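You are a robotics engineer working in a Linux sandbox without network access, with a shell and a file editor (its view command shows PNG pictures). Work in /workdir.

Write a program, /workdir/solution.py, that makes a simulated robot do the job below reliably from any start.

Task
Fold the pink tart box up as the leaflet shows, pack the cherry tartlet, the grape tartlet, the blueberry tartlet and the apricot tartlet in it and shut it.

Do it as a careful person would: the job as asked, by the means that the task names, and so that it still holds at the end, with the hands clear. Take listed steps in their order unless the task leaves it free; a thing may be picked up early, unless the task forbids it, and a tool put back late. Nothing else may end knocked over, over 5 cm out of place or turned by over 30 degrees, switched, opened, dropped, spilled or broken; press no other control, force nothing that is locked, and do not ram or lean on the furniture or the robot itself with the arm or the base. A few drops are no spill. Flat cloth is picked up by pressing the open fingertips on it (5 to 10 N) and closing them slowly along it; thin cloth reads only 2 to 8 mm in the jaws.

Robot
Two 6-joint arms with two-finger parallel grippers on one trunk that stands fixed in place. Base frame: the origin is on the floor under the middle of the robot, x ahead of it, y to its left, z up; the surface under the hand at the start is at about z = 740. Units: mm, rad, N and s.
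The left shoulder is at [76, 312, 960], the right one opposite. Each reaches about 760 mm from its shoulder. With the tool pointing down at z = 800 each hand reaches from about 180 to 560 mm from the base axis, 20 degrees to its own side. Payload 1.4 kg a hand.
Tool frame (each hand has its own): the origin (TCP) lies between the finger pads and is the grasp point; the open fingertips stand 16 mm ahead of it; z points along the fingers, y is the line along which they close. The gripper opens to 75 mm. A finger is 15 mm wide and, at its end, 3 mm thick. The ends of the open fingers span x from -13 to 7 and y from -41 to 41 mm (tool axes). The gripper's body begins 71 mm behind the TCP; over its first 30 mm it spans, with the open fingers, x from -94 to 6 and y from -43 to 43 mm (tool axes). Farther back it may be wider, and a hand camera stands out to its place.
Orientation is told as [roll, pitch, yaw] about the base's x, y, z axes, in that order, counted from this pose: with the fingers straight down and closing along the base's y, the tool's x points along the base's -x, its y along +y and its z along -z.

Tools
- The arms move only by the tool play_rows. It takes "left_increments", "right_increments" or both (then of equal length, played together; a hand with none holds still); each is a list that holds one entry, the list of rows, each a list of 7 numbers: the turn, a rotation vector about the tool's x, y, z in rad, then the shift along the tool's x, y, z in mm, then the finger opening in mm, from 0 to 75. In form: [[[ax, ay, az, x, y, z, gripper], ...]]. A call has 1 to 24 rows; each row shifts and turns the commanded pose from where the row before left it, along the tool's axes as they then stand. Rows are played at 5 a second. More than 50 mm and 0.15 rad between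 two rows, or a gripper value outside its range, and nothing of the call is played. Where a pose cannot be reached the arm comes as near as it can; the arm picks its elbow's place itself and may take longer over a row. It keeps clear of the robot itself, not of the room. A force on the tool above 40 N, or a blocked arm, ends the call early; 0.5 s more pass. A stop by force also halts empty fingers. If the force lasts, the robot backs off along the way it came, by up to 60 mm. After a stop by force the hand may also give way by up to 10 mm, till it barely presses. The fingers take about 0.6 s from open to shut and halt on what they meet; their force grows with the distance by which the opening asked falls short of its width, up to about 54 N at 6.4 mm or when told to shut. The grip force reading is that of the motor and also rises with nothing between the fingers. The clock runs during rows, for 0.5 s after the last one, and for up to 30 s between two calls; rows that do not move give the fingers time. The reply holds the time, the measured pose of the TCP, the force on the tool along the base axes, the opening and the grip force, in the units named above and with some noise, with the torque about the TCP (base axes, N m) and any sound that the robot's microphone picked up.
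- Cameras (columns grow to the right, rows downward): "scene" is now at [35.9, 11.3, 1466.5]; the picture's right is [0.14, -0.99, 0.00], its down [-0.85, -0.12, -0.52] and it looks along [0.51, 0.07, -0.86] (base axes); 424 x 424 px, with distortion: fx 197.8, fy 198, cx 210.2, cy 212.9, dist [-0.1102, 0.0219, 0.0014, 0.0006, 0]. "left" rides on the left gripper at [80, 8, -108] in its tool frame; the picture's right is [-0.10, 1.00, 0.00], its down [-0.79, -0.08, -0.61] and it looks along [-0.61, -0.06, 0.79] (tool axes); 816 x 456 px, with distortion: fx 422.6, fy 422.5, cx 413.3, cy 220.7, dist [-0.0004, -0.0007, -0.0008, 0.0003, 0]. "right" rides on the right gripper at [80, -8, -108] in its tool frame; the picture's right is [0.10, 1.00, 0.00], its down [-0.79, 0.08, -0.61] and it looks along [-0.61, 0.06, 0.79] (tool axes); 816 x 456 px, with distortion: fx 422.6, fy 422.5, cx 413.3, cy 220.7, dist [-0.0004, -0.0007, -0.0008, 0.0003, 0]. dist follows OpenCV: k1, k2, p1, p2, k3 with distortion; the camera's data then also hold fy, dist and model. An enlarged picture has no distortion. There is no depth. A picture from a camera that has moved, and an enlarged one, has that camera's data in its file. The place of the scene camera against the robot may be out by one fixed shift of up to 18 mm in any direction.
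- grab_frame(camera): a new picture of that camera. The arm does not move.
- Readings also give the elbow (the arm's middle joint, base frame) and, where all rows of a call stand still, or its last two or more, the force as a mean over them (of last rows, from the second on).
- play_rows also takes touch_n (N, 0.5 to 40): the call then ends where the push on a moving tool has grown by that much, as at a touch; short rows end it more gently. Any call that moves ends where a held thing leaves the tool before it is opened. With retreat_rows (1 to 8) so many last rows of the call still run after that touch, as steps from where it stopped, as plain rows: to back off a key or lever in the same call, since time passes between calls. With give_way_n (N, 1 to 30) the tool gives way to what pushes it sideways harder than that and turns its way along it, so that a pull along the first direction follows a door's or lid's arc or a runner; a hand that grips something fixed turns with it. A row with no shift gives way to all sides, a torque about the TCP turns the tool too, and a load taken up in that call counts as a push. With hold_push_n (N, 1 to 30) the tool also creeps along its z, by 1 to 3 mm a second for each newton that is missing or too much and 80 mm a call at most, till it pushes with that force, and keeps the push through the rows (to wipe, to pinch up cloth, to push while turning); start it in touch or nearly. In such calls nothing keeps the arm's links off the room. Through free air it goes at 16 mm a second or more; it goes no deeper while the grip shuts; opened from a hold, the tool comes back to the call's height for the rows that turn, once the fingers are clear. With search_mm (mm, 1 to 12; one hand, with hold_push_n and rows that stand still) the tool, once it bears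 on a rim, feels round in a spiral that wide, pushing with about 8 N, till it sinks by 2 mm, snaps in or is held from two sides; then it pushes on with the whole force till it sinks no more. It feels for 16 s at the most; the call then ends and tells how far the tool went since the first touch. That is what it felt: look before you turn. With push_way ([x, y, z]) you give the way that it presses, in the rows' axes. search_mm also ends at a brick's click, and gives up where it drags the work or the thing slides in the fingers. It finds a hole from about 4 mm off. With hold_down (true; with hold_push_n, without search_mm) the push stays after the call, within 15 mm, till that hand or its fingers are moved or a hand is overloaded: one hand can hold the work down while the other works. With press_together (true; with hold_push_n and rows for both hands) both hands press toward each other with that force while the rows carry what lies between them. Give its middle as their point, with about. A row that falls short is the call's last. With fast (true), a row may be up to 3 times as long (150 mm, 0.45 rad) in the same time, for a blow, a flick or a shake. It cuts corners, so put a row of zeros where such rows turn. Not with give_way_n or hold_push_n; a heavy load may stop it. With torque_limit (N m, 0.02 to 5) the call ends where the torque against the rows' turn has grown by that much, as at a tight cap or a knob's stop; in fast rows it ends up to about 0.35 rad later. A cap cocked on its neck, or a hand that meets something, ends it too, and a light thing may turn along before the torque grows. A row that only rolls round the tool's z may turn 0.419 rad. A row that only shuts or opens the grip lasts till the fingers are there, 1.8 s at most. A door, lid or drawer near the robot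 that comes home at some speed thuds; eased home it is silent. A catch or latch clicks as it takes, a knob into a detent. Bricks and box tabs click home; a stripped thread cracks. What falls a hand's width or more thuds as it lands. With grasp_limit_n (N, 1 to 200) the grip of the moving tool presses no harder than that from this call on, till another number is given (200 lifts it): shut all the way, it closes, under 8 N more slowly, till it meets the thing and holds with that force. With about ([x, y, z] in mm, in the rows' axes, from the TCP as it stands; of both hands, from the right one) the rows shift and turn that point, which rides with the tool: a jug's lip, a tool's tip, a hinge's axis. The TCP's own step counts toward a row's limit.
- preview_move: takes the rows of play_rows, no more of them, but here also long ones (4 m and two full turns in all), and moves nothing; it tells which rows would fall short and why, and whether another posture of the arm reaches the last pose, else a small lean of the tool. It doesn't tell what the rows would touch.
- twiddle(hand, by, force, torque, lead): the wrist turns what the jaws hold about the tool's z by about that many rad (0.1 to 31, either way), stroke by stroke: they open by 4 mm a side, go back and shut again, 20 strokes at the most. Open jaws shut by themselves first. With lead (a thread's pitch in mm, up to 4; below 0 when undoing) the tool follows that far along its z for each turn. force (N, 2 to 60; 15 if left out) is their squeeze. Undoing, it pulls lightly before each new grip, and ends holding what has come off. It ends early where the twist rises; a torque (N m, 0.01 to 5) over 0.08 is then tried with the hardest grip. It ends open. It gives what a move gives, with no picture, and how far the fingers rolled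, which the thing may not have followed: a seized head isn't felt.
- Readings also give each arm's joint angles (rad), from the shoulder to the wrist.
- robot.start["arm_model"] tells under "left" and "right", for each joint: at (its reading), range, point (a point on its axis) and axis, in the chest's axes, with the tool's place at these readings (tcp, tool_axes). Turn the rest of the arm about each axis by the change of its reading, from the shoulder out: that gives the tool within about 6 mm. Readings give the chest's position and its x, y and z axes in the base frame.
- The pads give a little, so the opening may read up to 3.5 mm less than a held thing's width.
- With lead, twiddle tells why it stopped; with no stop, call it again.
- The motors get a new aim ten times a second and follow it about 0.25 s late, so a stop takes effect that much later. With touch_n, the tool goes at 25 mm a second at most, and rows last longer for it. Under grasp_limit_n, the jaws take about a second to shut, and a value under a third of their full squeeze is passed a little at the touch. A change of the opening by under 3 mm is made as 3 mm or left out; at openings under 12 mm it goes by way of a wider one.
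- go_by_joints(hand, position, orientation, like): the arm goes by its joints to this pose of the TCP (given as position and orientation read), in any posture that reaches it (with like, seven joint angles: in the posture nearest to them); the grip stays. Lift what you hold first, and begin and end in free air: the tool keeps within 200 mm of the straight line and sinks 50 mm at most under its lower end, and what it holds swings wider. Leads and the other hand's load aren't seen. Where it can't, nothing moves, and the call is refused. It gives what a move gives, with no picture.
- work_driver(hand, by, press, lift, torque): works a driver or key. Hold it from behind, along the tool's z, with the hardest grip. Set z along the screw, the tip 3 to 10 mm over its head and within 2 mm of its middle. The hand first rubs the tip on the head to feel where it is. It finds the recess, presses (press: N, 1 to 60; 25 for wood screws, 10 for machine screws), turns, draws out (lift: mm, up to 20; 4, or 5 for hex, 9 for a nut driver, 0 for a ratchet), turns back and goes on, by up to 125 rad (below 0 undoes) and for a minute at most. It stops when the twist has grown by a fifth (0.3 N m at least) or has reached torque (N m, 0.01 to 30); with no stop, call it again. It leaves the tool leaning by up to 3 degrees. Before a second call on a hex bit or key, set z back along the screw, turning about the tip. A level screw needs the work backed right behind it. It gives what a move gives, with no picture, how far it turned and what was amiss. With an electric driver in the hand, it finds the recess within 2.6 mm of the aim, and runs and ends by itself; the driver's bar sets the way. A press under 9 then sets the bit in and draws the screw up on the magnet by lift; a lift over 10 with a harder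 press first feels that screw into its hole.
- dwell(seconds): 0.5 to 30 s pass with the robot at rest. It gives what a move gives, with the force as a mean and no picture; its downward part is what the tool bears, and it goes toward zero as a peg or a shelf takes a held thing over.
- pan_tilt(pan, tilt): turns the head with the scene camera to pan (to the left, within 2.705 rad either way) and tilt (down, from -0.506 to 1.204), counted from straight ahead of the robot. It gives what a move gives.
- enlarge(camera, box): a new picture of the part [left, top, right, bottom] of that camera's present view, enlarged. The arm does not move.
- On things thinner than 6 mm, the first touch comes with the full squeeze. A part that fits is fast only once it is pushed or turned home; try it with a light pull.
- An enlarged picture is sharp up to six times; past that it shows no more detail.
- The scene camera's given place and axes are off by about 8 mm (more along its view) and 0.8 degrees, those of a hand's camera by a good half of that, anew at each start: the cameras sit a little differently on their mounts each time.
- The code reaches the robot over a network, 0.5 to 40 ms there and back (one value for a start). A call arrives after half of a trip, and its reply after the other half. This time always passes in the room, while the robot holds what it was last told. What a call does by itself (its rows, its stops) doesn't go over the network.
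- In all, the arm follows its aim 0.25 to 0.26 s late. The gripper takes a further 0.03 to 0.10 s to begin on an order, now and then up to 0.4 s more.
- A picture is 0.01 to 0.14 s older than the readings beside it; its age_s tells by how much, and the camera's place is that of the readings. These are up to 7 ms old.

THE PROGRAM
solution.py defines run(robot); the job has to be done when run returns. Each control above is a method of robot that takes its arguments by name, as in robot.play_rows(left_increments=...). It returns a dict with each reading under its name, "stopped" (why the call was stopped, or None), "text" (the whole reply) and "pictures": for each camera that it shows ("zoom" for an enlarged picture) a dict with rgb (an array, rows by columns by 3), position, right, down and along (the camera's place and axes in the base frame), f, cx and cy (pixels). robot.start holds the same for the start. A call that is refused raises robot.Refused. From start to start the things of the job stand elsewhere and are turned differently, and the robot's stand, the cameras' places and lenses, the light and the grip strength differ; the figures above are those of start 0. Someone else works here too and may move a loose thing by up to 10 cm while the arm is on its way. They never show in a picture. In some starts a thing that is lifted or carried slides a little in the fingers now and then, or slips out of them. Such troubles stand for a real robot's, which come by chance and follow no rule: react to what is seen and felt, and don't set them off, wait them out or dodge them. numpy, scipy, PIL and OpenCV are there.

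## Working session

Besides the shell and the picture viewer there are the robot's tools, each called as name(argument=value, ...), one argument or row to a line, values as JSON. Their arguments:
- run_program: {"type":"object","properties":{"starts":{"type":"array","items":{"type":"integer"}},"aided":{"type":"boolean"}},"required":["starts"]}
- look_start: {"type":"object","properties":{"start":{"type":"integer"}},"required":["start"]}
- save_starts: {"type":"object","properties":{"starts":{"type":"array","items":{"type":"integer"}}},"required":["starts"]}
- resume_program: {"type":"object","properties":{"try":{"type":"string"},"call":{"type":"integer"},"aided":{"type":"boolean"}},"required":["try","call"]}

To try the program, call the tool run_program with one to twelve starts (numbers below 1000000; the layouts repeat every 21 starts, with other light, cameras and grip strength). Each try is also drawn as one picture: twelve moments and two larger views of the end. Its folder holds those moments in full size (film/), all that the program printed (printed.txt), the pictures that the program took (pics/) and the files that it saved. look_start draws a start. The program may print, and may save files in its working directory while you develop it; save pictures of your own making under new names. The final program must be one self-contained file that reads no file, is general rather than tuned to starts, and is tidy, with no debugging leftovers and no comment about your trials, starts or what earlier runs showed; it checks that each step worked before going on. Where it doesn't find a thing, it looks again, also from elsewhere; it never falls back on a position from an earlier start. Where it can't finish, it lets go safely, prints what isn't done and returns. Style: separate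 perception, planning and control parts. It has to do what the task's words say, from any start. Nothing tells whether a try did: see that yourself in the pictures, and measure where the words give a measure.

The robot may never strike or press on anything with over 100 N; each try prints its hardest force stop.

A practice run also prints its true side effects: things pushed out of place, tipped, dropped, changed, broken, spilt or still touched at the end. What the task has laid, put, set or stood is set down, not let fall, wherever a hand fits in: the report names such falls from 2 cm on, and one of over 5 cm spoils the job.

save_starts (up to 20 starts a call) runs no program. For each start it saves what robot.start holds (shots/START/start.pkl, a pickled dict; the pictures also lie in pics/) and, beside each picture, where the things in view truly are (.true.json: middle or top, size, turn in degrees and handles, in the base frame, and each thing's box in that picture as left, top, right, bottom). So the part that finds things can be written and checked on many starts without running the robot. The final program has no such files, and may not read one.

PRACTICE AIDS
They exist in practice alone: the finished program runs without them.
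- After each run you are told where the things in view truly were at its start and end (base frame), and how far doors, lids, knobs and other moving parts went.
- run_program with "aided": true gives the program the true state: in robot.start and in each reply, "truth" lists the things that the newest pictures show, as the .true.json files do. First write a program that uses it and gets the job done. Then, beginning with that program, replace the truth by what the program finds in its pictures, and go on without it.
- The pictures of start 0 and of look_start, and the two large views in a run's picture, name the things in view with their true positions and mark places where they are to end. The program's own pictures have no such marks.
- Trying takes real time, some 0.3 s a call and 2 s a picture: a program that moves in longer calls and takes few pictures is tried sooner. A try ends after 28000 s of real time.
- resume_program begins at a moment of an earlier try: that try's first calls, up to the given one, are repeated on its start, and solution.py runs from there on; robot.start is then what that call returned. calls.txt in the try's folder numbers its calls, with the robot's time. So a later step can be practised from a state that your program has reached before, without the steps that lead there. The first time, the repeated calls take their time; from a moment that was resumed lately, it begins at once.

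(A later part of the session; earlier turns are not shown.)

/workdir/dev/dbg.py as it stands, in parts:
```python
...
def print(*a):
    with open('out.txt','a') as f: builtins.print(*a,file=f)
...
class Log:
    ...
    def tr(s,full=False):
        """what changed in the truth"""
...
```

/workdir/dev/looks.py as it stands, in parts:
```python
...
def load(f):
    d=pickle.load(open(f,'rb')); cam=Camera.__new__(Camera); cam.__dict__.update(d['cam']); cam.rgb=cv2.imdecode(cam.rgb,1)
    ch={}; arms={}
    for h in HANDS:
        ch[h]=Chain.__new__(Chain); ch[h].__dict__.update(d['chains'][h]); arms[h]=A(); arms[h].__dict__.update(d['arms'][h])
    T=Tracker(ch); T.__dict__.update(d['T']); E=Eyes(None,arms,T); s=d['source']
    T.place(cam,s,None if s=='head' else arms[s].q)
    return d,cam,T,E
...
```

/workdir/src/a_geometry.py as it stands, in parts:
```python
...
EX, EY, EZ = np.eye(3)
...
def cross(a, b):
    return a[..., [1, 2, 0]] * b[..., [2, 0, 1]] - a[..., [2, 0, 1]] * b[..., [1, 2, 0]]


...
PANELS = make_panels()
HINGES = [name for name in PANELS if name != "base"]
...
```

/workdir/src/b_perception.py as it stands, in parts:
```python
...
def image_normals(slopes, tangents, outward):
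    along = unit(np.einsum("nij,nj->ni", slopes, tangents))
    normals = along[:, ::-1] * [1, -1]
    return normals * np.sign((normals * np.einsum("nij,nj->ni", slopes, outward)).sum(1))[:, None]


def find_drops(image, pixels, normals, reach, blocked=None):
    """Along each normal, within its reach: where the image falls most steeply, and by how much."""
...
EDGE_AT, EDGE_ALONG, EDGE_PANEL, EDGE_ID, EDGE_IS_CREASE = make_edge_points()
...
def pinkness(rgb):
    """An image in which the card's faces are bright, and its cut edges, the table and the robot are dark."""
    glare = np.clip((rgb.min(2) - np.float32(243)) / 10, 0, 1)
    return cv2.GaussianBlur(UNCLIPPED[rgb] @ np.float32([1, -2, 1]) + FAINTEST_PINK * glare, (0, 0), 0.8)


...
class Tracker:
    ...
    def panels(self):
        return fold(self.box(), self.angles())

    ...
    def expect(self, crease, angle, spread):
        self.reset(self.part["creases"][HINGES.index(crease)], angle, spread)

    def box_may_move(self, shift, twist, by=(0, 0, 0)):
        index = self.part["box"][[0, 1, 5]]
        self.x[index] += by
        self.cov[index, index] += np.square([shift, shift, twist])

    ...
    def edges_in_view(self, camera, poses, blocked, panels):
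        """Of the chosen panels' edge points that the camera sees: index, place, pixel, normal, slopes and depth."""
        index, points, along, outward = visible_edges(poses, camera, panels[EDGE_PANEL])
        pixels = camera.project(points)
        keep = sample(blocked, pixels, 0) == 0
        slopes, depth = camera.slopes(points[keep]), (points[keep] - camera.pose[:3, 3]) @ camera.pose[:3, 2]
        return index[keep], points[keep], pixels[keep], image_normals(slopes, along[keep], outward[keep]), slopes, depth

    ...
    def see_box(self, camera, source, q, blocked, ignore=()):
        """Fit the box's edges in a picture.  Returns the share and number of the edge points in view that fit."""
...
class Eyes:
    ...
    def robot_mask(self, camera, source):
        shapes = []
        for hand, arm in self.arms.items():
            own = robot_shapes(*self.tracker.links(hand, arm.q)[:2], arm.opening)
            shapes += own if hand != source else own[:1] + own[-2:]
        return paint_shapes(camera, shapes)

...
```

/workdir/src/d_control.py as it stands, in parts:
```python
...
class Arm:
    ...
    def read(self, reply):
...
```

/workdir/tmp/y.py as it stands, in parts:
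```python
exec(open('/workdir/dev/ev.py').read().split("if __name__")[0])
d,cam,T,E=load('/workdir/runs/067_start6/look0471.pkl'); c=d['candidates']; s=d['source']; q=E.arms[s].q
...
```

```bash
cd /workdir && cat src/d_control.py
```

```text
# ======================================================================================
# Control
# ======================================================================================

STIFFNESS = vec(80, 80, 80, 10, 10, 10)
BACKLASH = vec(0.0033, 0.0012, 0.0005, 0.0015, 0.0024, 0.0022)
SLUGGISH = vec(0, 0, 0, 0.5, 0.5, 0.5)
MOST_LAG, MOST_LAG_TURN = 88.0, 0.28
ROW_TIME = 0.2
RESERVE = vec(0.08, 0.08, 0.4, 0.08, 0.08, 0.08)


class Arm:
    """What is known of one arm: its readings, its commanded posture and its joints' friction."""

    def __init__(self, start, hand):
        self.hand, self.chain = hand, Chain(start, hand)
        self.ahead = vec(0.005, 0.019, 0.008, 0.012, 0.0145, 0.012)
        self.astern = -vec(0.005, 0.025, 0.018, 0.014, 0.0145, 0.012)
        self.command = self.chain.zero.copy()
        self.lead, self.push, self.trim = np.zeros((3, 6))
        self.read(start)
        self.goal, self.grip = self.q.copy(), min(75.0, self.opening)

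    def read(self, reply):
        rotation = Rotation.from_euler("xyz", reply[f"{self.hand}_orientation"]).as_matrix() @ POINTING_DOWN
        rough = vec(*reply[f"{self.hand}_joint angles"])[Chain.USED]
        self.motors = self.chain.solve(pose(rotation, reply[f"{self.hand}_position"]), rough)[0]
        self.strain = self.command - self.motors
        self.q = self.motors - BACKLASH * self.leaning(self.strain)
        self.opening, self.grip_force = reply[f"{self.hand}_opening"], reply[f"{self.hand}_grip_force"]
        self.force = vec(*reply[f"{self.hand}_contact_force"])

    def leaning(self, strain):
        return np.clip((2 * strain - self.ahead - self.astern) / (0.7 * (self.ahead - self.astern)), -1, 1)

    def strain_for(self, q, push, trim=0.0):
        """By how much the joints must be strained to push, kept below what the robot takes for a blocked arm."""
        return (self.chain.torques(q, push[:3], TIP, push[3:]) / STIFFNESS + trim) / max(self.effort(q, push, trim), 1)

    def effort(self, q, push, trim=0.0):
        """How far the tool would lag behind its command in a push, as a share of the most that it may."""
        strain = self.chain.torques(q, push[:3], TIP, push[3:]) / STIFFNESS + trim
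        lag = np.linalg.inv(self.chain.forward(q)) @ self.chain.forward(q + strain)
        return max(np.linalg.norm(lag[:3, 3]) / MOST_LAG, np.linalg.norm(turn_of(lag[:3, :3])) / MOST_LAG_TURN)

    def command_for(self, goal, push, following):
        """The posture to command so that the arm, trailing by its friction, comes to the goal and pushes."""
        self.lead = np.clip(self.lead + 6 * (goal - self.goal), self.astern, self.ahead)
        self.goal, self.push = goal, push
        goal = goal + SLUGGISH * (following - goal)
        return goal + self.lead + BACKLASH * self.leaning(self.lead) + self.strain_for(goal, push, self.trim)

    def halt(self, command):
        """Take note that a call was cut short at this commanded posture."""
        self.command, self.goal = command.copy(), self.q.copy()
        self.lead, self.push, self.trim = np.zeros((3, 6))

    def correct(self, before):
        """After a short move from a posture: take as load what the joints' strain has beyond friction and the push.

        Returns the force of that load.
        """
        spare = self.strain - self.strain_for(self.goal, self.push)
        moved = self.q - before
        lead = np.clip(spare - self.trim, self.astern, self.ahead)
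        lead += 0.7 * (np.where(moved > 0, self.ahead, self.astern) - lead) * (np.abs(moved) > 0.002)
        self.trim = spare - lead
        self.lead, self.goal = np.clip(lead + 4 * (self.goal - self.q), self.astern, self.ahead), self.q.copy()
        levers = np.array([self.chain.torques(self.q, axis) for axis in np.eye(3)]).T
        return np.linalg.lstsq(levers / np.sqrt(STIFFNESS)[:, None], self.trim * np.sqrt(STIFFNESS), rcond=None)[0]

    def learn_friction(self, moved):
        """After a move in free air, in which each joint last went by moved."""
        for bound, going in ((self.ahead, moved > 0.008), (self.astern, moved < -0.008)):
            going &= np.abs(self.strain - bound) < 0.015
            bound[going] += 0.2 * (self.strain - bound)[going]
        self.ahead, self.astern = np.maximum(self.ahead, 0.002), np.minimum(self.astern, -0.002)

    def rows_to(self, command, opening, pieces):
        """Rows for play_rows that take the commanded pose to that of the given posture."""
        before, after, rows = self.chain.forward(self.command), self.chain.forward(command), []
        rotation = turn_of(before[:3, :3].T @ after[:3, :3]) / pieces
        shift = (after[:3, 3] - before[:3, 3]) / pieces
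        for k in range(pieces):
            rows.append([*rotation.tolist(), *(shift @ before[:3, :3] @ turn(k * rotation)).tolist(), float(np.clip(opening, 0, WIDEST))])
        self.command, self.grip = command, opening
        return rows

    def pieces_to(self, command):
        step = np.linalg.inv(self.chain.forward(self.command)) @ self.chain.forward(command)
        return int(max(np.linalg.norm(step[:3, 3]) / 48, np.linalg.norm(turn_of(step[:3, :3])) / 0.145)) + 1


class Motion:
    """Moves both arms through true poses."""

    def __init__(self, robot):
        self.robot, self.clicks = robot, 0
        self.arms = {hand: Arm(robot.start, hand) for hand in HANDS}
        self.tracker = Tracker({hand: arm.chain for hand, arm in self.arms.items()})

    def call(self, control, **arguments):
        reply = getattr(self.robot, control)(**arguments)
        for arm in self.arms.values():
            arm.read(reply)
        self.clicks += str(reply.get("heard")).count("click")
        return reply

    def tool(self, hand):
        """Where the tool truly is."""
        return self.tracker.links(hand, self.arms[hand].q)[0]

    def aim(self, hand):
        """Where the tool was last sent."""
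        return self.tracker.links(hand, self.arms[hand].goal)[0]

    def posture(self, hand, tool, near=None):
        """Joint angles for a true pose, or None where the arm cannot get there."""
        chain = self.arms[hand].chain
        q, miss = self.tracker.solve(hand, tool, chain.guess(tool) if near is None else near)
        if near is None:
            q, miss = self.tracker.solve(hand, tool, (q + np.pi) % (2 * np.pi) - np.pi)
        return q if miss < 1 and chain.margin(q) > 0.04 else None

    def jump(self, hand, q):
        """Go to a posture by the robot's own planner, which also makes the commanded pose known."""
        arm = self.arms[hand]
        goal = arm.chain.forward(q)
        arm.command = q.copy()
        self.call("go_by_joints", hand=hand, position=goal[:3, 3].tolist(), like=np.insert(q, 2, 0).tolist(),
                  orientation=Rotation.from_matrix(goal[:3, :3] @ POINTING_DOWN).as_euler("xyz").tolist())
        arm.goal, arm.lead, arm.push, arm.trim = arm.q.copy(), arm.strain.copy(), np.zeros(6), np.zeros(6)

    def end_of(self, hand, track):
        arm = self.arms[hand]
        return track[-1] if track else (arm.goal, arm.push, arm.grip)

    def track_of(self, hand, steps, after=()):
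        """Posture, push and opening for each row of straight moves through the steps."""
        track = list(after)
        q, push, opening = self.end_of(hand, track)
        tool = self.tracker.links(hand, q)[0]
        for step in steps:
            lead = pose(position=step.point)
            way = max(np.linalg.norm(apply(step.tool, step.point) - apply(tool, step.point)),
                      180 * np.linalg.norm(turn_of(tool[:3, :3].T @ step.tool[:3, :3])))
            count = max(step.rows, int(np.ceil(way / (step.speed * ROW_TIME) - 0.2)))
            opening = opening if step.opening is None else step.opening
            for share in np.arange(1, count + 1) / count:
                q = self.posture(hand, blend(tool @ lead, step.tool @ lead, share) @ np.linalg.inv(lead), q)
                if q is None:
                    raise Failed(f"the {hand} arm cannot reach {np.round(step.tool[:3, 3])}")
                track.append((q, push + share * (step.push - push), opening))
            tool, push = step.tool, step.push
        return track

    def swing_of(self, hand, q, opening=None, after=()):
        """The track of a move by the joints, easing off at its end."""
        chain, (first, _, grip) = self.arms[hand].chain, self.end_of(hand, after)
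        way = np.linalg.norm(chain.forward(q)[:3, 3] - chain.forward(first)[:3, 3])
        count = int(max(way / 32, np.abs(q - first).max() / 0.11)) + 2
        shares = 1 - (1 - np.arange(1, count + 1) / count) ** 1.3
        return [*after, *((first + share * (q - first), np.zeros(6), grip if opening is None else opening) for share in shares)]

    def rise_of(self, hand, q, heights):
        """Postures that have the fingertips that far above where they are at q; the hand turns where a joint runs out."""
        chain, tool, postures = self.arms[hand].chain, self.tracker.links(hand, q)[0], []
        for tip in apply(tool, TIP) + np.outer(heights, EZ):
            for _ in range(6):
                q = np.clip(self.tracker.solve(hand, pose(tool[:3, :3], tip - tool[:3, :3] @ TIP), q)[0], chain.low + RESERVE, chain.high - 0.08)
                tool = self.tracker.links(hand, q)[0]
            postures.append(q)
        return postures

    def get_clear(self, hand, opening):
        """From wherever a move has ended: ease off, open, and rise."""
        arm, heights = self.arms[hand], (2, 4, 6, 12, 25, 40, 60, 80)
        postures = self.rise_of(hand, arm.q, heights)
        with contextlib.suppress(Failed):
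            self.play({hand: [(q, arm.push * max(0.0, 1 - height / 6), opening) for q, height in zip(postures, heights)]}, grasp_limit_n=200)
        self.jump(hand, postures[-1])

    def travel(self, hand, tool, opening=None, clear=75.0):
        """Go to a pose through free air, crossing with the fingertips at least that high over the table."""
        def rise(q):
            place = self.tracker.links(hand, q)[0]
            lacking = TABLE + clear - min(apply(place, TIP + s * EY * WIDEST / 2)[2] for s in (1, -1))
            return self.rise_of(hand, q, np.linspace(0, lacking, int(lacking / 18) + 2)[1:]) if lacking > 4 else []

        arm, goal = self.arms[hand], self.posture(hand, tool)
        if goal is None:
            raise Failed(f"the {hand} arm cannot reach {np.round(tool[:3, 3])}")
        descent = [goal, *rise(goal)][::-1]
        track = self.swing_of(hand, descent[0], opening, [(q, np.zeros(6), arm.grip) for q in rise(arm.goal)])
        self.play({hand: track + [(q, *track[-1][1:]) for q in descent[1:]]}, free=True)

    def play(self, tracks, free=False, trimmed=(), again=3, **options):
        """Play the hands' tracks together.  free tells that they touch nothing; trimmed hands go on making up for their load.

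        The robot stops when card slides out from between the jaws: then the rest is played, that many times.
        """
        length = max(len(track) for track in tracks.values())
        rows = {hand: [] for hand in tracks}
        moved = {hand: np.zeros(6) for hand in tracks}
        commands, places = [], []
        for k in range(length):
            due = {}
            for hand, track in tracks.items():
                arm = self.arms[hand]
                q, push, opening = track[min(k, len(track) - 1)]
                if k < len(track):
                    moved[hand] = q - arm.goal
                if hand not in trimmed:
                    arm.trim = arm.trim * (1 - 1 / max(min(length, 3) - k, 1))
                due[hand] = np.clip(arm.command_for(q, push, track[min(k + 1, len(track) - 1)][0]), arm.chain.low + 0.02, arm.chain.high - 0.02), opening
            pieces = max(self.arms[hand].pieces_to(due[hand][0]) for hand in due)
            for hand in due:
                rows[hand] += self.arms[hand].rows_to(*due[hand], pieces)
            commands += [{hand: due[hand][0] for hand in due}] * pieces
            places += [k] * pieces
        for first in range(0, len(commands), 24):
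            reply = self.call("play_rows", **{f"{hand}_increments": [rows[hand][first:first + 24]] for hand in rows}, **options)
            why = reply["stopped"] or next((reply[key] for key in reply if "as far as the arm can" in key), None)
            if why:
                number = re.search(r"row (\d+)", why)
                row = min(first + (int(number.group(1)) if number else 24), len(commands)) - 1
                for hand in rows:
                    self.arms[hand].halt(self.arms[hand].motors if reply["stopped"] else commands[row][hand])
                for hand in set(HANDS) - set(rows) if reply["stopped"] else ():
                    self.press_again(hand)
                if "left the tool" not in why or not again:
                    raise Failed(f"a move was cut short ({why})")
                rest = {hand: track[min(places[row], len(track) - 1):] for hand, track in tracks.items()}
                return self.play(rest, again=again - 1, **options)
        if free:
            for hand in tracks:
                self.arms[hand].learn_friction(moved[hand])

    def press_again(self, hand):
        """A stop takes the push from an idle arm too: give it back."""
        arm = self.arms[hand]
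        track = [(arm.goal, share * arm.push, arm.grip) for share in (0.5, 1, 1)]
        arm.halt(arm.motors)
        if track[-1][1].any():
            self.play({hand: track})

    def move(self, hand, *steps, **options):
        self.play({hand: self.track_of(hand, steps)}, **options)

    def squeeze(self, hand, opening, force=200, rows=3):
        """Work the jaws alone."""
        self.arms[hand].grip = opening
        if self.call("play_rows", **{f"{hand}_increments": [[[0.0] * 6 + [opening]] * rows]}, grasp_limit_n=force)["stopped"]:
            for either in HANDS:
                self.press_again(either)

    def follow(self, hand, steps, most, within=np.inf, **options):
        """Go through the steps one by one, making up after each for what resists.

        Returns the steps that were reached, to within that distance, with no more than that much extra force.
        """
        arm = self.arms[hand]
        for count, step in enumerate(steps):
            for _ in range(5):
                before = arm.q
                self.move(hand, step, trimmed=[hand], **options)
                if np.linalg.norm(arm.correct(before)) > most:
                    return steps[:count]
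                if np.linalg.norm(apply(self.tool(hand), step.point) - apply(step.tool, step.point)) < within:
                    break
        return steps

    def follow_both(self, pairs, most, within):
        """Like follow, through pairs of steps for the left and the right hand.  Returns whether all were reached."""
        for pair in pairs:
            for _ in range(4):
                before = {hand: self.arms[hand].q for hand in HANDS}
                self.play({hand: self.track_of(hand, [step]) for hand, step in zip(HANDS, pair)}, trimmed=HANDS)
                if max(np.linalg.norm(self.arms[hand].correct(before[hand])) for hand in HANDS) > most:
                    return False
                if all(np.linalg.norm(apply(self.tool(hand), TIP) - apply(step.tool, TIP)) < within for hand, step in zip(HANDS, pair)):
                    break
        return True

    def retrace(self, hand, steps, **options):
        """Go back through steps, pushing no more."""
        self.move(hand, *(Step(step.tool, step.opening, speed=120) for step in steps[::-1]), **options)

    def settle(self, hand, tool, within=1.2, tries=4):
        """In free air: bring the fingertips to within that distance of where the pose has them."""
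        arm = self.arms[hand]
        for attempt in range(tries + 1):
            miss = np.linalg.norm(apply(tool, TIP) - apply(self.tool(hand), TIP))
            goal = self.posture(hand, tool, arm.q)
            if miss < within or attempt == tries or goal is None:
                return miss
            error = goal - arm.q
            lever = np.abs(arm.chain.torques(arm.q, unit(apply(tool, TIP) - apply(self.tool(hand), TIP)))) * 1000
            going = np.abs(error) * np.maximum(lever, 100) > 0.4
            slack = np.where(error > 0, np.maximum(arm.ahead, arm.strain), np.minimum(arm.astern, arm.strain))
            arm.lead = np.where(going, slack, arm.strain)
            command = np.where(going, goal + slack + BACKLASH * np.sign(error), arm.command)
            arm.goal = goal
            self.call("play_rows", **{f"{hand}_increments": [arm.rows_to(command, arm.grip, arm.pieces_to(command))]})
```

```bash
cd /workdir && cat src/c_planning.py; cat mk.sh dev/dry.py
```

```text
# ======================================================================================
# Planning
# ======================================================================================

CREASE_STRENGTH = 1.2e-3
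WIDEST = 75.0
LEVEL, SLIDING = -0.03, 0.92


class Step:
    """A waypoint: the tool's true pose, the opening, the force to push with, and the speed (mm/s) to get there."""

    def __init__(self, tool, opening=None, push=(0, 0, 0), speed=100.0, rows=1, point=TIP, twist=(0, 0, 0)):
        self.tool, self.opening, self.speed, self.rows, self.point = tool, opening, speed, rows, point
        self.push = np.r_[push, twist + cross(tool[:3, :3] @ (point - TIP), vec(*push)) / 1000]


def pointing(frame, place, z, x, point=TIP):
    """The pose that has a point of the tool at a place, with the tool's axes as given, all in a frame."""
    rotation = axes(z, x)
    return frame @ pose(rotation, np.asarray(place, float) - rotation @ point)


def rest_after(bend):
    """The angle to which a crease springs back from a bend."""
    return 0.6 * max(bend - 0.3, 0.0)


def bend_for(rest):
    return min(rest / 0.6 + 0.3, np.pi)


def crease_moment(crease, bend, rest):
    """N m that hold a crease at a bend."""
    length = np.linalg.norm(PANELS[crease].outline[0] - PANELS[crease].outline[-1])
    return CREASE_STRENGTH * length * np.clip((bend - rest) / (bend_for(rest) - rest), 0, 1)


def in_steps(openings, first):
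    """Openings changed only by steps that the gripper makes."""
    made = []
    for opening in openings:
        if abs(opening - first) > 1.5:
            first += np.sign(opening - first) * max(abs(opening - first), 3.1)
        first = float(np.clip(first, 0, WIDEST))
        made.append(first)
    return made


def widest_foot(width, rest):
    """How far inside a crease one fingertip can stand while the other clears the panel's edge."""
    return min(WIDEST - 4.5 - width * np.cos(rest) - CARD / 2 * np.sin(rest), width + 7)


def plan_tilt(width, rest, foot, steepest):
    """Rows of (tilt, opening) of a hand that lifts a low panel whose edge sticks to the pad."""
    tilts = np.linspace(LEVEL, min(steepest, 0.64), 5)[1:]
    slants = np.arcsin(np.minimum((width * np.sin(rest) + foot * np.sin(tilts) - 2 * tilts) / width, 1))
    return [(tilt, foot * np.cos(tilt) + width * np.cos(slant)) for tilt, slant in zip(tilts, slants) if slant < 1.15]


def plan_fold(width, rest, foot, bend, steepest):
    """Rows of (tilt, opening, angle of the panel, lever) that fold a raised panel towards the foot, up to a bend.

    At first the panel's edge sticks to the pad and the hand tilts with it.  Once it stands steeply enough to the pad,
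    it slides up it until the two lie flush; from there on the fingertip presses its face.
    """
    hinge, tilt, rows = vec(foot, -CARD / 2), LEVEL, []
    height, freed = width * np.sin(rest) - 0.5, None
    for angle in np.arange(rest, bend, 0.01):
        along, normal = vec(np.cos(angle), np.sin(angle)), vec(np.sin(angle), -np.cos(angle))
        edge = point = hinge + width * along + CARD / 2 * normal
        if freed is None and angle - tilt > (SLIDING + 0.1 if tilt < steepest else SLIDING):
            freed = angle, tilt
            peak = max(tilt, np.arcsin(min(0.6 * width / foot, 0.58)))
        if freed is None:
            if tilt >= steepest:
                break
            tilt, lever = np.arctan2(edge[1], edge[0]) - np.arcsin((height - 2 * (angle - rest)) / np.linalg.norm(edge)), width
        elif angle < np.pi / 2 + peak:
            tilt, lever = np.interp(angle, [freed[0], np.pi / 2 + peak], [freed[1], peak]), width
        else:
            lever = foot * np.sin(peak)
            point = hinge + lever * along + CARD / 2 * normal
            tilt = np.arctan2(point[1], point[0])
            if (edge - CARD * normal) @ unit(point) < 1:
                break
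        rows.append((tilt, point @ [np.cos(tilt), np.sin(tilt)], angle, lever))
    chosen = rows[:1]
    for row in rows:
        if chosen[-1][1] - row[1] > 3.1 and row[2] - chosen[-1][2] > 0.1 or row[2] - chosen[-1][2] > 0.3 or row is rows[-1]:
            chosen.append(row)
    return chosen


class Pinch:
    """Poses of a hand astride a crease: x runs outwards from the crease, z up from the table.

    The foot is the fingertip that stands inside the crease; a tilt raises the other one.
    """

    def __init__(self, poses, crease, along, side):
        panel = PANELS[crease]
        origin = panel.pivot * [1, 1, 0] + np.abs(panel.axis) * along
        self.frame, self.side = poses[panel.parent] @ pose(axes(EZ, cross(EZ, panel.axis)), origin), side

    def foot(self, opening):
        return TIP - self.side * EY * opening / 2

    def tool(self, tilt, opening, x, z):
        return pointing(self.frame, (x, 0, z), (np.sin(tilt), 0, -np.cos(tilt)), self.side * EY, self.foot(opening))

    def step(self, tilt, opening, x, z=3.5, press=0.0, moment=0.0, grip=None, speed=300.0, rows=1, outwards=0.0):
        """grip is the opening asked for, where that is not the one expected."""
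        return Step(self.tool(tilt, opening, x, z), opening if grip is None else grip, outwards * self.frame[:3, 0] - press * EZ, speed, rows,
                    self.foot(opening), -moment * self.frame[:3, 1])


def leaning(forwards, sideways=0.0, roll=0.0):
    """The hand's turn in box axes when it leans towards the front wall and towards the robot."""
    return turn(-EX * forwards) @ turn(-EY * sideways) @ turn(EZ * roll) @ POINTING_DOWN


def finger_points(opening, sides=(1, -1)):
    """Points along the edges of the fingers."""
    z = np.arange(-62, 15.1, 1.0)
    back = np.interp(z, (-62, -35, 0, 12.3, 15), (-60, -42.2, -19.3, -8.7, -7))
    thick = np.interp(z, (-62, -10, 15), (27, 6.4, 2.2))
    return np.vstack([np.c_[x + 0 * z, side * (opening / 2 + y + 0 * z), z]
                      for side in sides for x in (6.5, back) for y in (0, thick)])


def hand_points():
    """Points along the edges of the shut fingers and of the gripper's body."""
    return np.vstack([finger_points(0), [(x, y, z) for x in (-94, 6) for y in (-43, 43) for z in range(-130, -70)]])


def touching(poses, name, spot, rotation, points, tip=TIP, gap=0.0):
    """The tool's pose with its tip over a spot of a panel's outer face, and the fingers that far from the face."""
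    tool = pose(rotation, apply(poses[name], (*spot, 0)) - rotation @ tip)
    local = apply(np.linalg.inv(poses[name]) @ tool, points)
    depth = local[PANELS[name].outside(local) < 0, 2].max()
    return pose(position=-poses[name][:3, 2] * (depth + gap)) @ tool


def astride(box, side, angle, along, height, lean, way):
    """The pose of a hand whose jaws stand either side of a side wall that is at an angle.

    The hand leans towards the front wall; way tells whether its camera is on that side (1) or not (-1).
    """
    outward = np.sign(PANELS[side].middle[0]) * EX
    return pointing(fold(box, {side: angle})[side], (HALF_WIDTH + height) * outward + (0, along, CARD / 2),
                    -np.cos(lean) * outward - np.sin(lean) * EY, way * EY)


def plan_ear(box, angles, ear, rotation, bend):
    """Steps that bring the shut fingers down outside an ear, that push it round, and that let it spring back.

    rotation gives the hand's turn in box axes for an angle of the ear.
    """
    panel, rest, radius = PANELS[ear], angles[ear], 42.0
    spot = np.sign(panel.middle) * (HALF_WIDTH + 24, 83.5 + radius)

    def step(angle, gap=0.0, pushing=False):
        poses = fold(box, {**angles, ear: angle})
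        tool = touching(poses, ear, spot, box[:3, :3] @ rotation(angle), finger_points(0), gap=gap)
        force = crease_moment(ear, angle, rest) * 1000 / radius if pushing else 0.0
        return Step(tool, 0, force * poses[ear][:3, 2], speed=70)

    first, back = step(rest, 9), max(rest, rest_after(bend))
    last = step(back, 5)
    return ([Step(pose(position=EZ * 50) @ first.tool, 0), first],
            [step(angle, pushing=True) for angle in np.linspace(rest, bend, 11)],
            [*(step(angle) for angle in np.linspace(bend, back, 5)[1:-1]), last, Step(pose(position=EZ * 50) @ last.tool)])


def plan_sweep(box, angles, creases, spot, rotation, bend, first=None):
    """Steps in which the shut fingers push a panel round its creases from its rest to a bend.

    rotation gives the hand's turn in box axes for each bend.
    """
    name, rest, steps = creases[-1], sum(angles[crease] for crease in creases), []
    lever = np.linalg.norm(cross(vec(*spot, CARD / 2) - PANELS[name].pivot, PANELS[name].axis))
    for angle in np.linspace(rest, bend, int(abs(bend - rest) * lever / 9) + 2):
        poses = fold(box, {**angles, **dict.fromkeys(creases, angle / len(creases))})
        tool = touching(poses, name, spot, box[:3, :3] @ rotation(angle), finger_points(0))
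        tool[2, 3] += max(TABLE + 3.5 - apply(tool, TIP)[2], 0)
        force = crease_moment(name, angle / len(creases), rest / len(creases)) * 1000 / (lever + 7 * (len(creases) - 1))
        steps.append(Step(tool, 0, force * poses[name][:3, 2], speed=70))
    return steps


def plan_raise(box, angles, bend):
    """Steps in which the shut fingers come in under the inner wall's end and lift the front wall by it; the card curls a little."""
    rest, steps = angles["front"], []
    for share in np.linspace(0, 1, 12):
        wall, curl = max(rest, 0.27) + share * (bend - max(rest, 0.27)), min(0.08 + 0.5 * share, 0.2)
        poses = fold(box, {"front": wall, "rim": angles["rim"] + curl, "inner": angles["inner"] + curl})
        tool = touching(poses, "inner", (-45, 175 + 4 * share), box[:3, :3] @ leaning(0.82), finger_points(0))
        steps.append(Step(tool, 0, crease_moment("front", wall, rest) * 1000 / 95 * poses["front"][:3, 2], 70))
    entry = pose(position=box[:3, 1] * 14) @ steps[0].tool
    return [Step(entry @ pose(position=-40 * EZ), 0, speed=60), Step(entry, 0, speed=50), *steps]


def plan_roll(box, angles):
    """Steps that push the front wall up and roll the inner wall over, with the other finger behind the front wall."""
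    front, doubled = angles["front"], angles["rim"] + angles["inner"]

    def step(wall, bend, tilt, lever):
        rim = min(max(0.55 * bend, bend - 0.5), 1.71)
        poses = fold(np.eye(4), {"front": wall, "rim": rim, "inner": bend - rim})
        rotation = leaning(tilt, 0.4 * np.clip(bend - 1.2, 0, 1))
        tip = apply(touching(poses, "inner", (0, 142.5 + lever), rotation, finger_points(0, [-1])), TIP)
        inward = crease_moment("inner", bend / 2, doubled / 2) * 1000 / (lever + 4) * poses["inner"][:3, 2]
        outside = (apply(poses["front"], np.linspace((0, HALF_LENGTH, 0), (0, 137, 0))) - tip) @ rotation
        opening = min(outside[outside[:, 2] < 0, 1].max(initial=30 * (wall < 1.5)) + np.interp(bend, (1.5, 2), (5, 2)), 60)
        lacking = crease_moment("front", wall, front) * 1000 - cross(tip - PANELS["front"].pivot, inward)[0]
        finger = TIP - EY * opening / 2
        return Step(box @ pose(rotation, tip - rotation @ finger), opening,
                    box[:3, :3] @ (inward + poses["front"][:3, 2] * max(lacking, 0) / 45), 70, 1, finger)

    stages = np.array([(0, 0, 62, 32), (66, 42, 62, 32), (80, 50, 58, 32), (88, 66, 47, 32), (89, 88, 31, 33),
                       (88, 110, 16, 36), (88, 130, 5, 40), (89, 154, 0, 41)], float)
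    stages[:, :3] = np.maximum(np.radians(stages[:, :3]), (front, doubled, 0))
    steps = [step(*stage) for stage in np.array([np.interp(np.arange(0, 7.1, 0.5), range(8), column) for column in stages.T]).T]
    for planned, opening in zip(steps, in_steps([planned.opening for planned in steps], steps[0].opening)):
        planned.opening = opening
    return [Step(steps[0].tool @ pose(position=-25 * EZ), steps[0].opening), *steps]


def plan_carry(box, angles, back, lid):
    """Steps of a hand that holds the far wing by its corner, which turns in the jaws, and swings the lid up."""
    steps = []
    for share in np.linspace(0, 1, 15):
        state = {**angles, "back": angles["back"] + share * (back - angles["back"]), "lid": angles["lid"] + share * (lid - angles["lid"])}
        wing = fold(box, state)["far wing"]
        lean = np.interp(state["back"] + state["lid"], (0.3, 1.6), (0, 0.45))
        rotation = box[:3, :3] @ leaning(lean, 0, np.pi / 2)
        steps.append(Step(pose(rotation, apply(wing, (77 + 28, -255, CARD / 2)) - rotation @ (TIP - 9 * EZ)), speed=70))
    return steps


def plan_lower(box, angles):
    """Steps in which the shut fingers push the lid near its end: first the back wall goes home, then the lid comes down.

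    They slide towards its crease all the while, so that their friction presses the box onto the table.
    """
    stages = np.array([(0, 0, 150, 0.6), (1.25, 0.1, 146, 0.7), (1.58, 0.3, 132, 0.7), (1.58, 0.75, 118, 0.6), (1.56, 1.2, 104, 0.5)])
    stages[:, :2] = np.maximum(stages[:, :2], (angles["back"], angles["lid"]))
    steps = []
    for back, lid, lever, lean in np.array([np.interp(np.arange(0, 4.1, 0.2), range(5), column) for column in stages.T]).T:
        poses = fold(box, {**angles, "back": back, "lid": lid})
        steps.append(Step(touching(poses, "lid", (0, -135.5 - lever), box[:3, :3] @ leaning(-lean, 0.3), hand_points()),
                          0, poses["lid"][:3, 2], 70))
    return steps


def on_lid(box, angles, rise, lever, force=1.5):
    """The step that has the right hand's shut fingers on the lid, which slopes up at an angle."""
    poses = fold(box, {**angles, "back": np.pi / 2, "lid": np.pi / 2 - rise})
    return Step(touching(poses, "lid", (0, -135.5 - lever), box[:3, :3] @ leaning(-0.45, 0.3), finger_points(0)),
                0, force * poses["lid"][:3, 2], 50)


def plan_tuck(box, angles, rise, lever, deeper):
    """Pairs of steps: first the backs of the left fingers bend the flap in, then they guide it while the right ones take the lid down."""
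    rotation, heel = box[:3, :3] @ leaning(0.72, 0, -np.pi / 2), vec(-19.3, 0, 0)

    def left(y, z, force):
        return Step(pose(rotation, apply(box, (0, y, z)) - rotation @ heel), 60, -force * box[:3, 1], 50, point=heel)

    bending = []
    for flap in np.linspace(min(angles["flap"], 1.5) - 0.15, np.pi / 2 + rise - 0.17 + deeper / 41, 6):
        edge = apply(fold(np.eye(4), {"back": np.pi / 2, "lid": np.pi / 2 - rise, "flap": flap})["flap"], (0, -340, 0))
        bending.append((left(edge[1], max(edge[2] + 4, 82), 4 * max(flap - angles["flap"], 0)), on_lid(box, angles, rise, lever, 2.5)))
    return bending, [(left(y - deeper, 82, 3), on_lid(box, angles, lower, lever, force))
                     for y, lower, force in ((71, 0.35, 6), (72.5, 0.28, 9), (74, 0.21, 10), (76, 0.16, 11))]


PLACES = ((29, 29), (-35, 28), (-30, -35), (35, -37))
PAD = vec(-3, 0, 2)
RELEASED, CARRIED, GENTLE = 58.0, 65.0, 3.5


def at_tartlet(rim, lean, heading, above=0.0):
    """The pose with a tartlet's rim between the pads, or that far above; the hand leans back from a heading."""
    rotation = turn(EZ * heading) @ turn(-EY * lean) @ POINTING_DOWN
    return pose(rotation, rim + EZ * above - rotation @ PAD)


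def viewing(rim, lean, heading):
    """The pose above a tartlet from which the hand's camera has it in full view."""
    return at_tartlet(rim - 60 * lean * turn(EZ * heading)[:, 0], lean, heading, 55)


def room_around(tool, opening, poses, rims):
    """How far the fingers and the hand's camera stay from the box's walls and from the tartlets."""
    camera = [(x, y, z) for x in (60, 102) for y in (-15, 8, 31) for z in (-95, -125)]
    points = apply(tool, np.vstack([finger_points(opening)[::2], camera]))

    def distance(a, b):
        return np.where((a > 0) & (b > 0), np.hypot(a, b), np.maximum(a, b)).min()

    walls = []
    for name in HINGES:
        local = apply(np.linalg.inv(poses[name]), points)
        walls.append(distance(PANELS[name].outside(local), np.abs(local[:, 2] - CARD / 2) - CARD / 2) + 2)
    return min(walls + [distance(np.linalg.norm(points[:, :2] - rim[:2], axis=1) - TART_RADIUS, points[:, 2] - rim[2]) for rim in rims])
#!/bin/bash
cd /workdir; cat src/[a-z]_*.py dev/dbg.py dev/e.py > solution.py; python3 solution.py; date
"""Kinematic dry run of solution.py: python3 dev/dry.py START"""
import sys,os,json,pickle,runpy,numpy as np
from scipy.spatial.transform import Rotation
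def truth_of(n):
    t=json.load(open(f'/workdir/shots/{n}/pics/000_scene.true.json'))
    return t if isinstance(t,list) else [v for v in t.values() if isinstance(v,list)][0]
class Fake:
    class Refused(Exception): pass
    dry=True
    def __init__(s,n,G):
        s.G=G; s.start=pickle.load(open(f'/workdir/shots/{n}/start.pkl','rb')); s.start['truth']=truth_of(n); s.start['truth']+=[dict(name=v,now=0.) for v in ('pink tart box '+x for x in G['TN'].values()) if v not in [t['name'] for t in s.start['truth']]]
        s.ch={h:G['Chain'](s.start,h) for h in G['HANDS']}; s.q={h:c.zero.copy() for h,c in s.ch.items()}
        s.cmd={h:s.ch[h].forward(s.q[h]) for h in s.q}; s.op={h:75. for h in s.q}; s.qc=dict(s.q); s.t=0
    def reply(s):
        r=dict(s.start); r['clock']=s.t
        for h in s.q:
            T=s.ch[h].forward(s.q[h]); r[h+'_position']=T[:3,3].tolist(); r[h+'_orientation']=Rotation.from_matrix(T[:3,:3]@s.G['POINTING_DOWN']).as_euler('xyz').tolist()
            r[h+'_joint angles']=np.insert(s.q[h],2,0).tolist(); r[h+'_opening']=s.op[h]
        r['pictures']=dict(r['pictures'],zoom=r['pictures']['scene']); r['stopped']=None; r['heard']='click'
        return r
    lim=200
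    def play_rows(s,**k):
        s.lim=k.get('grasp_limit_n',s.lim)
        for h in s.q:
            rows=k.get(h+'_increments')
            if rows:
                assert 1<=len(rows[0])<=24
                for row in rows[0]:
                    assert np.linalg.norm(row[:3])<=0.15 and np.linalg.norm(row[3:6])<=50 and 0<=row[6]<=75,row
                    s.cmd[h]=s.cmd[h]@s.G['pose'](s.G['turn'](row[:3]),row[3:6]); s.qc[h]=s.ch[h].solve(s.cmd[h],np.maximum(s.qc[h],[-9,-9,0.3,-9,-9,-9]))[0]; s.q[h]=np.clip(s.q[h],s.qc[h]-[0.005,0.019,0.008,0.012,0.0145,0.012],s.qc[h]+[0.005,0.025,0.018,0.014,0.0145,0.012]); s.op[h]=max(row[6],{20:40,3.5:45}.get(s.lim,0))
                n=len(rows[0])
        s.t+=0.5+0.2*n
        return s.reply()
    def low(s,tool,op,mg):
        G=s.G
        if 'pts' not in s.__dict__: s.pts=np.vstack([[(x,y,z) for x in np.linspace(-94,6,5) for y in (-43,43) for z in range(-131,-70,10)],[(x,y,z) for x in (60,102) for y in (-31,31) for z in (-95,-125)]]); s.lows={}
        P=G['apply'](tool,np.vstack([s.pts,G['finger_points'](op)[::4]])); import traceback
        who=[f.name for f in traceback.extract_stack()]; who='/'.join(w for w in who[who.index('exp')+1:-2] if w not in('move','follow','<listcomp>'))
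        s.__dict__.setdefault('mg',{}); s.mg[who]=min(s.mg.get(who,9),mg)
        for lim in (0,40):
            z=P[P[:,1]>lim,2].min(initial=999)-740; s.lows[who,lim]=min(s.lows.get((who,lim),999),z)
    def go_by_joints(s,hand,position,orientation,like):
        s.qc[hand]=s.q[hand]=np.delete(like,2); s.cmd[hand]=s.ch[hand].forward(s.q[hand]); s.t+=3; return s.reply()
    def __getattr__(s,n): return lambda **k: s.reply()
if __name__=='__main__':
    os.makedirs('/workdir/tmp/dry',exist_ok=True); os.chdir('/workdir/tmp/dry')
    G=runpy.run_path('/workdir/solution.py')
    for n in sys.argv[1:]:
        if os.path.exists('out.txt'): os.remove('out.txt')
        F=Fake(int(n),G); b=[t for t in F.start['truth'] if t['name']=='pink tart box'][0]['centre']; G['run'].__globals__['find_blank']=lambda c:([b[0],b[1],0],1)
        try: G['run'](F); print(n,'ok',round(F.t),'s; lowest over y>0/35:',*(f'{k[0]} {v:.0f}/{F.lows[k[0],40]:.0f}' for k,v in F.lows.items() if k[1]==0 and v<45),'\n margins',*(f'{k} {v:.2f}' for k,v in F.mg.items() if v<0.15))
        except G['Failed'] as e:
            import traceback; print(n,'FAILED',e,[f.lineno for f in traceback.extract_tb(e.__traceback__)], traceback.extract_tb(e.__traceback__)[2].line[:150])
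```

```bash
cd /workdir && cat > tmp/res.py <<'EOF'
exec(open('/workdir/dev/ev.py').read().split("if __name__")[0])
import collections
acc=collections.defaultdict(list)
for f in sorted(glob.glob('/workdir/runs/067_start*/look*.pkl')+glob.glob('/workdir/runs/076_start13/look*.pkl')):
    d,cam,T,E=load(f); tr=d['truth']; s=d['source']
    if s=='head': continue
    for k in HINGES:
        if np.isfinite(tr[k]): T.expect(k,np.radians(tr[k]),0.002)
    T.box_may_move(3,0.02)
    bl=E.robot_mask(cam,s); r=T.see_box(cam,s,E.arms[s].q,bl)
    if r[0]<0.8 or r[1]<60: continue
    idx,pts,px,n,sl,dep=T.edges_in_view(cam,T.panels(),bl,np.ones(len(PANELS),bool))
    miss,drop=find_drops(pinkness(cam.rgb),px,n,2.5*cam.focal[0]/dep+1,bl)
    P=np.array(list(T.panels().values()))[EDGE_PANEL[idx]]
    out=np.einsum('nij,nj->ni',P[:,:3,:3],cross(EDGE_ALONG[idx],EZ))
    mids=np.array([p.middle for p in PANELS.values()])[EDGE_PANEL[idx]]
    out*=np.sign(((EDGE_AT[idx,:2]-mids)*cross(EDGE_ALONG[idx],EZ)[:,:2]).sum(1))[:,None]
    g=np.einsum('ni,nij,nj->n',n,sl,out)
    for i,m,dr,gg,de in zip(idx,miss,drop,g,dep):
        if dr>12 and abs(gg)>0.6*cam.focal[0]/de and de<260: acc[i].append(m/gg)
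names=list(PANELS)
for e in np.unique(EDGE_ID):
    I=np.flatnonzero(EDGE_ID==e); v=[np.median(acc[i]) if len(acc[i])>3 else np.nan for i in I]
    if np.isfinite(v).any() and (abs(np.nanmean(v))>0.4 or np.nanmax(np.abs(v))>0.9):
        k=np.linspace(0,len(I)-1,min(len(I),7)).round().astype(int)
        print(names[EDGE_PANEL[I[0]]],'crease'*int(EDGE_IS_CREASE[I[0]]),EDGE_AT[I[0],:2].round(),EDGE_AT[I[-1],:2].round(),np.round(np.array(v)[k],1),sum(len(acc[i]) for i in I))
EOF
time python3 tmp/res.py
```

```text
far front ear  [85. 87.] [ 85. 140.] [-0.1 -0.4 -0.4 -0.5 -0.4 -0.7  nan] 182
far wing  [  81. -143.] [  81. -143.] [-0.7] 6
near back ear  [ -89. -139.] [-115. -139.] [nan 1.  0.9 nan nan nan] 18
near wing  [-103. -163.] [-107. -167.] [0.5 0.6] 142
real	0m36.150s
user	0m35.048s
sys	0m1.885s
```

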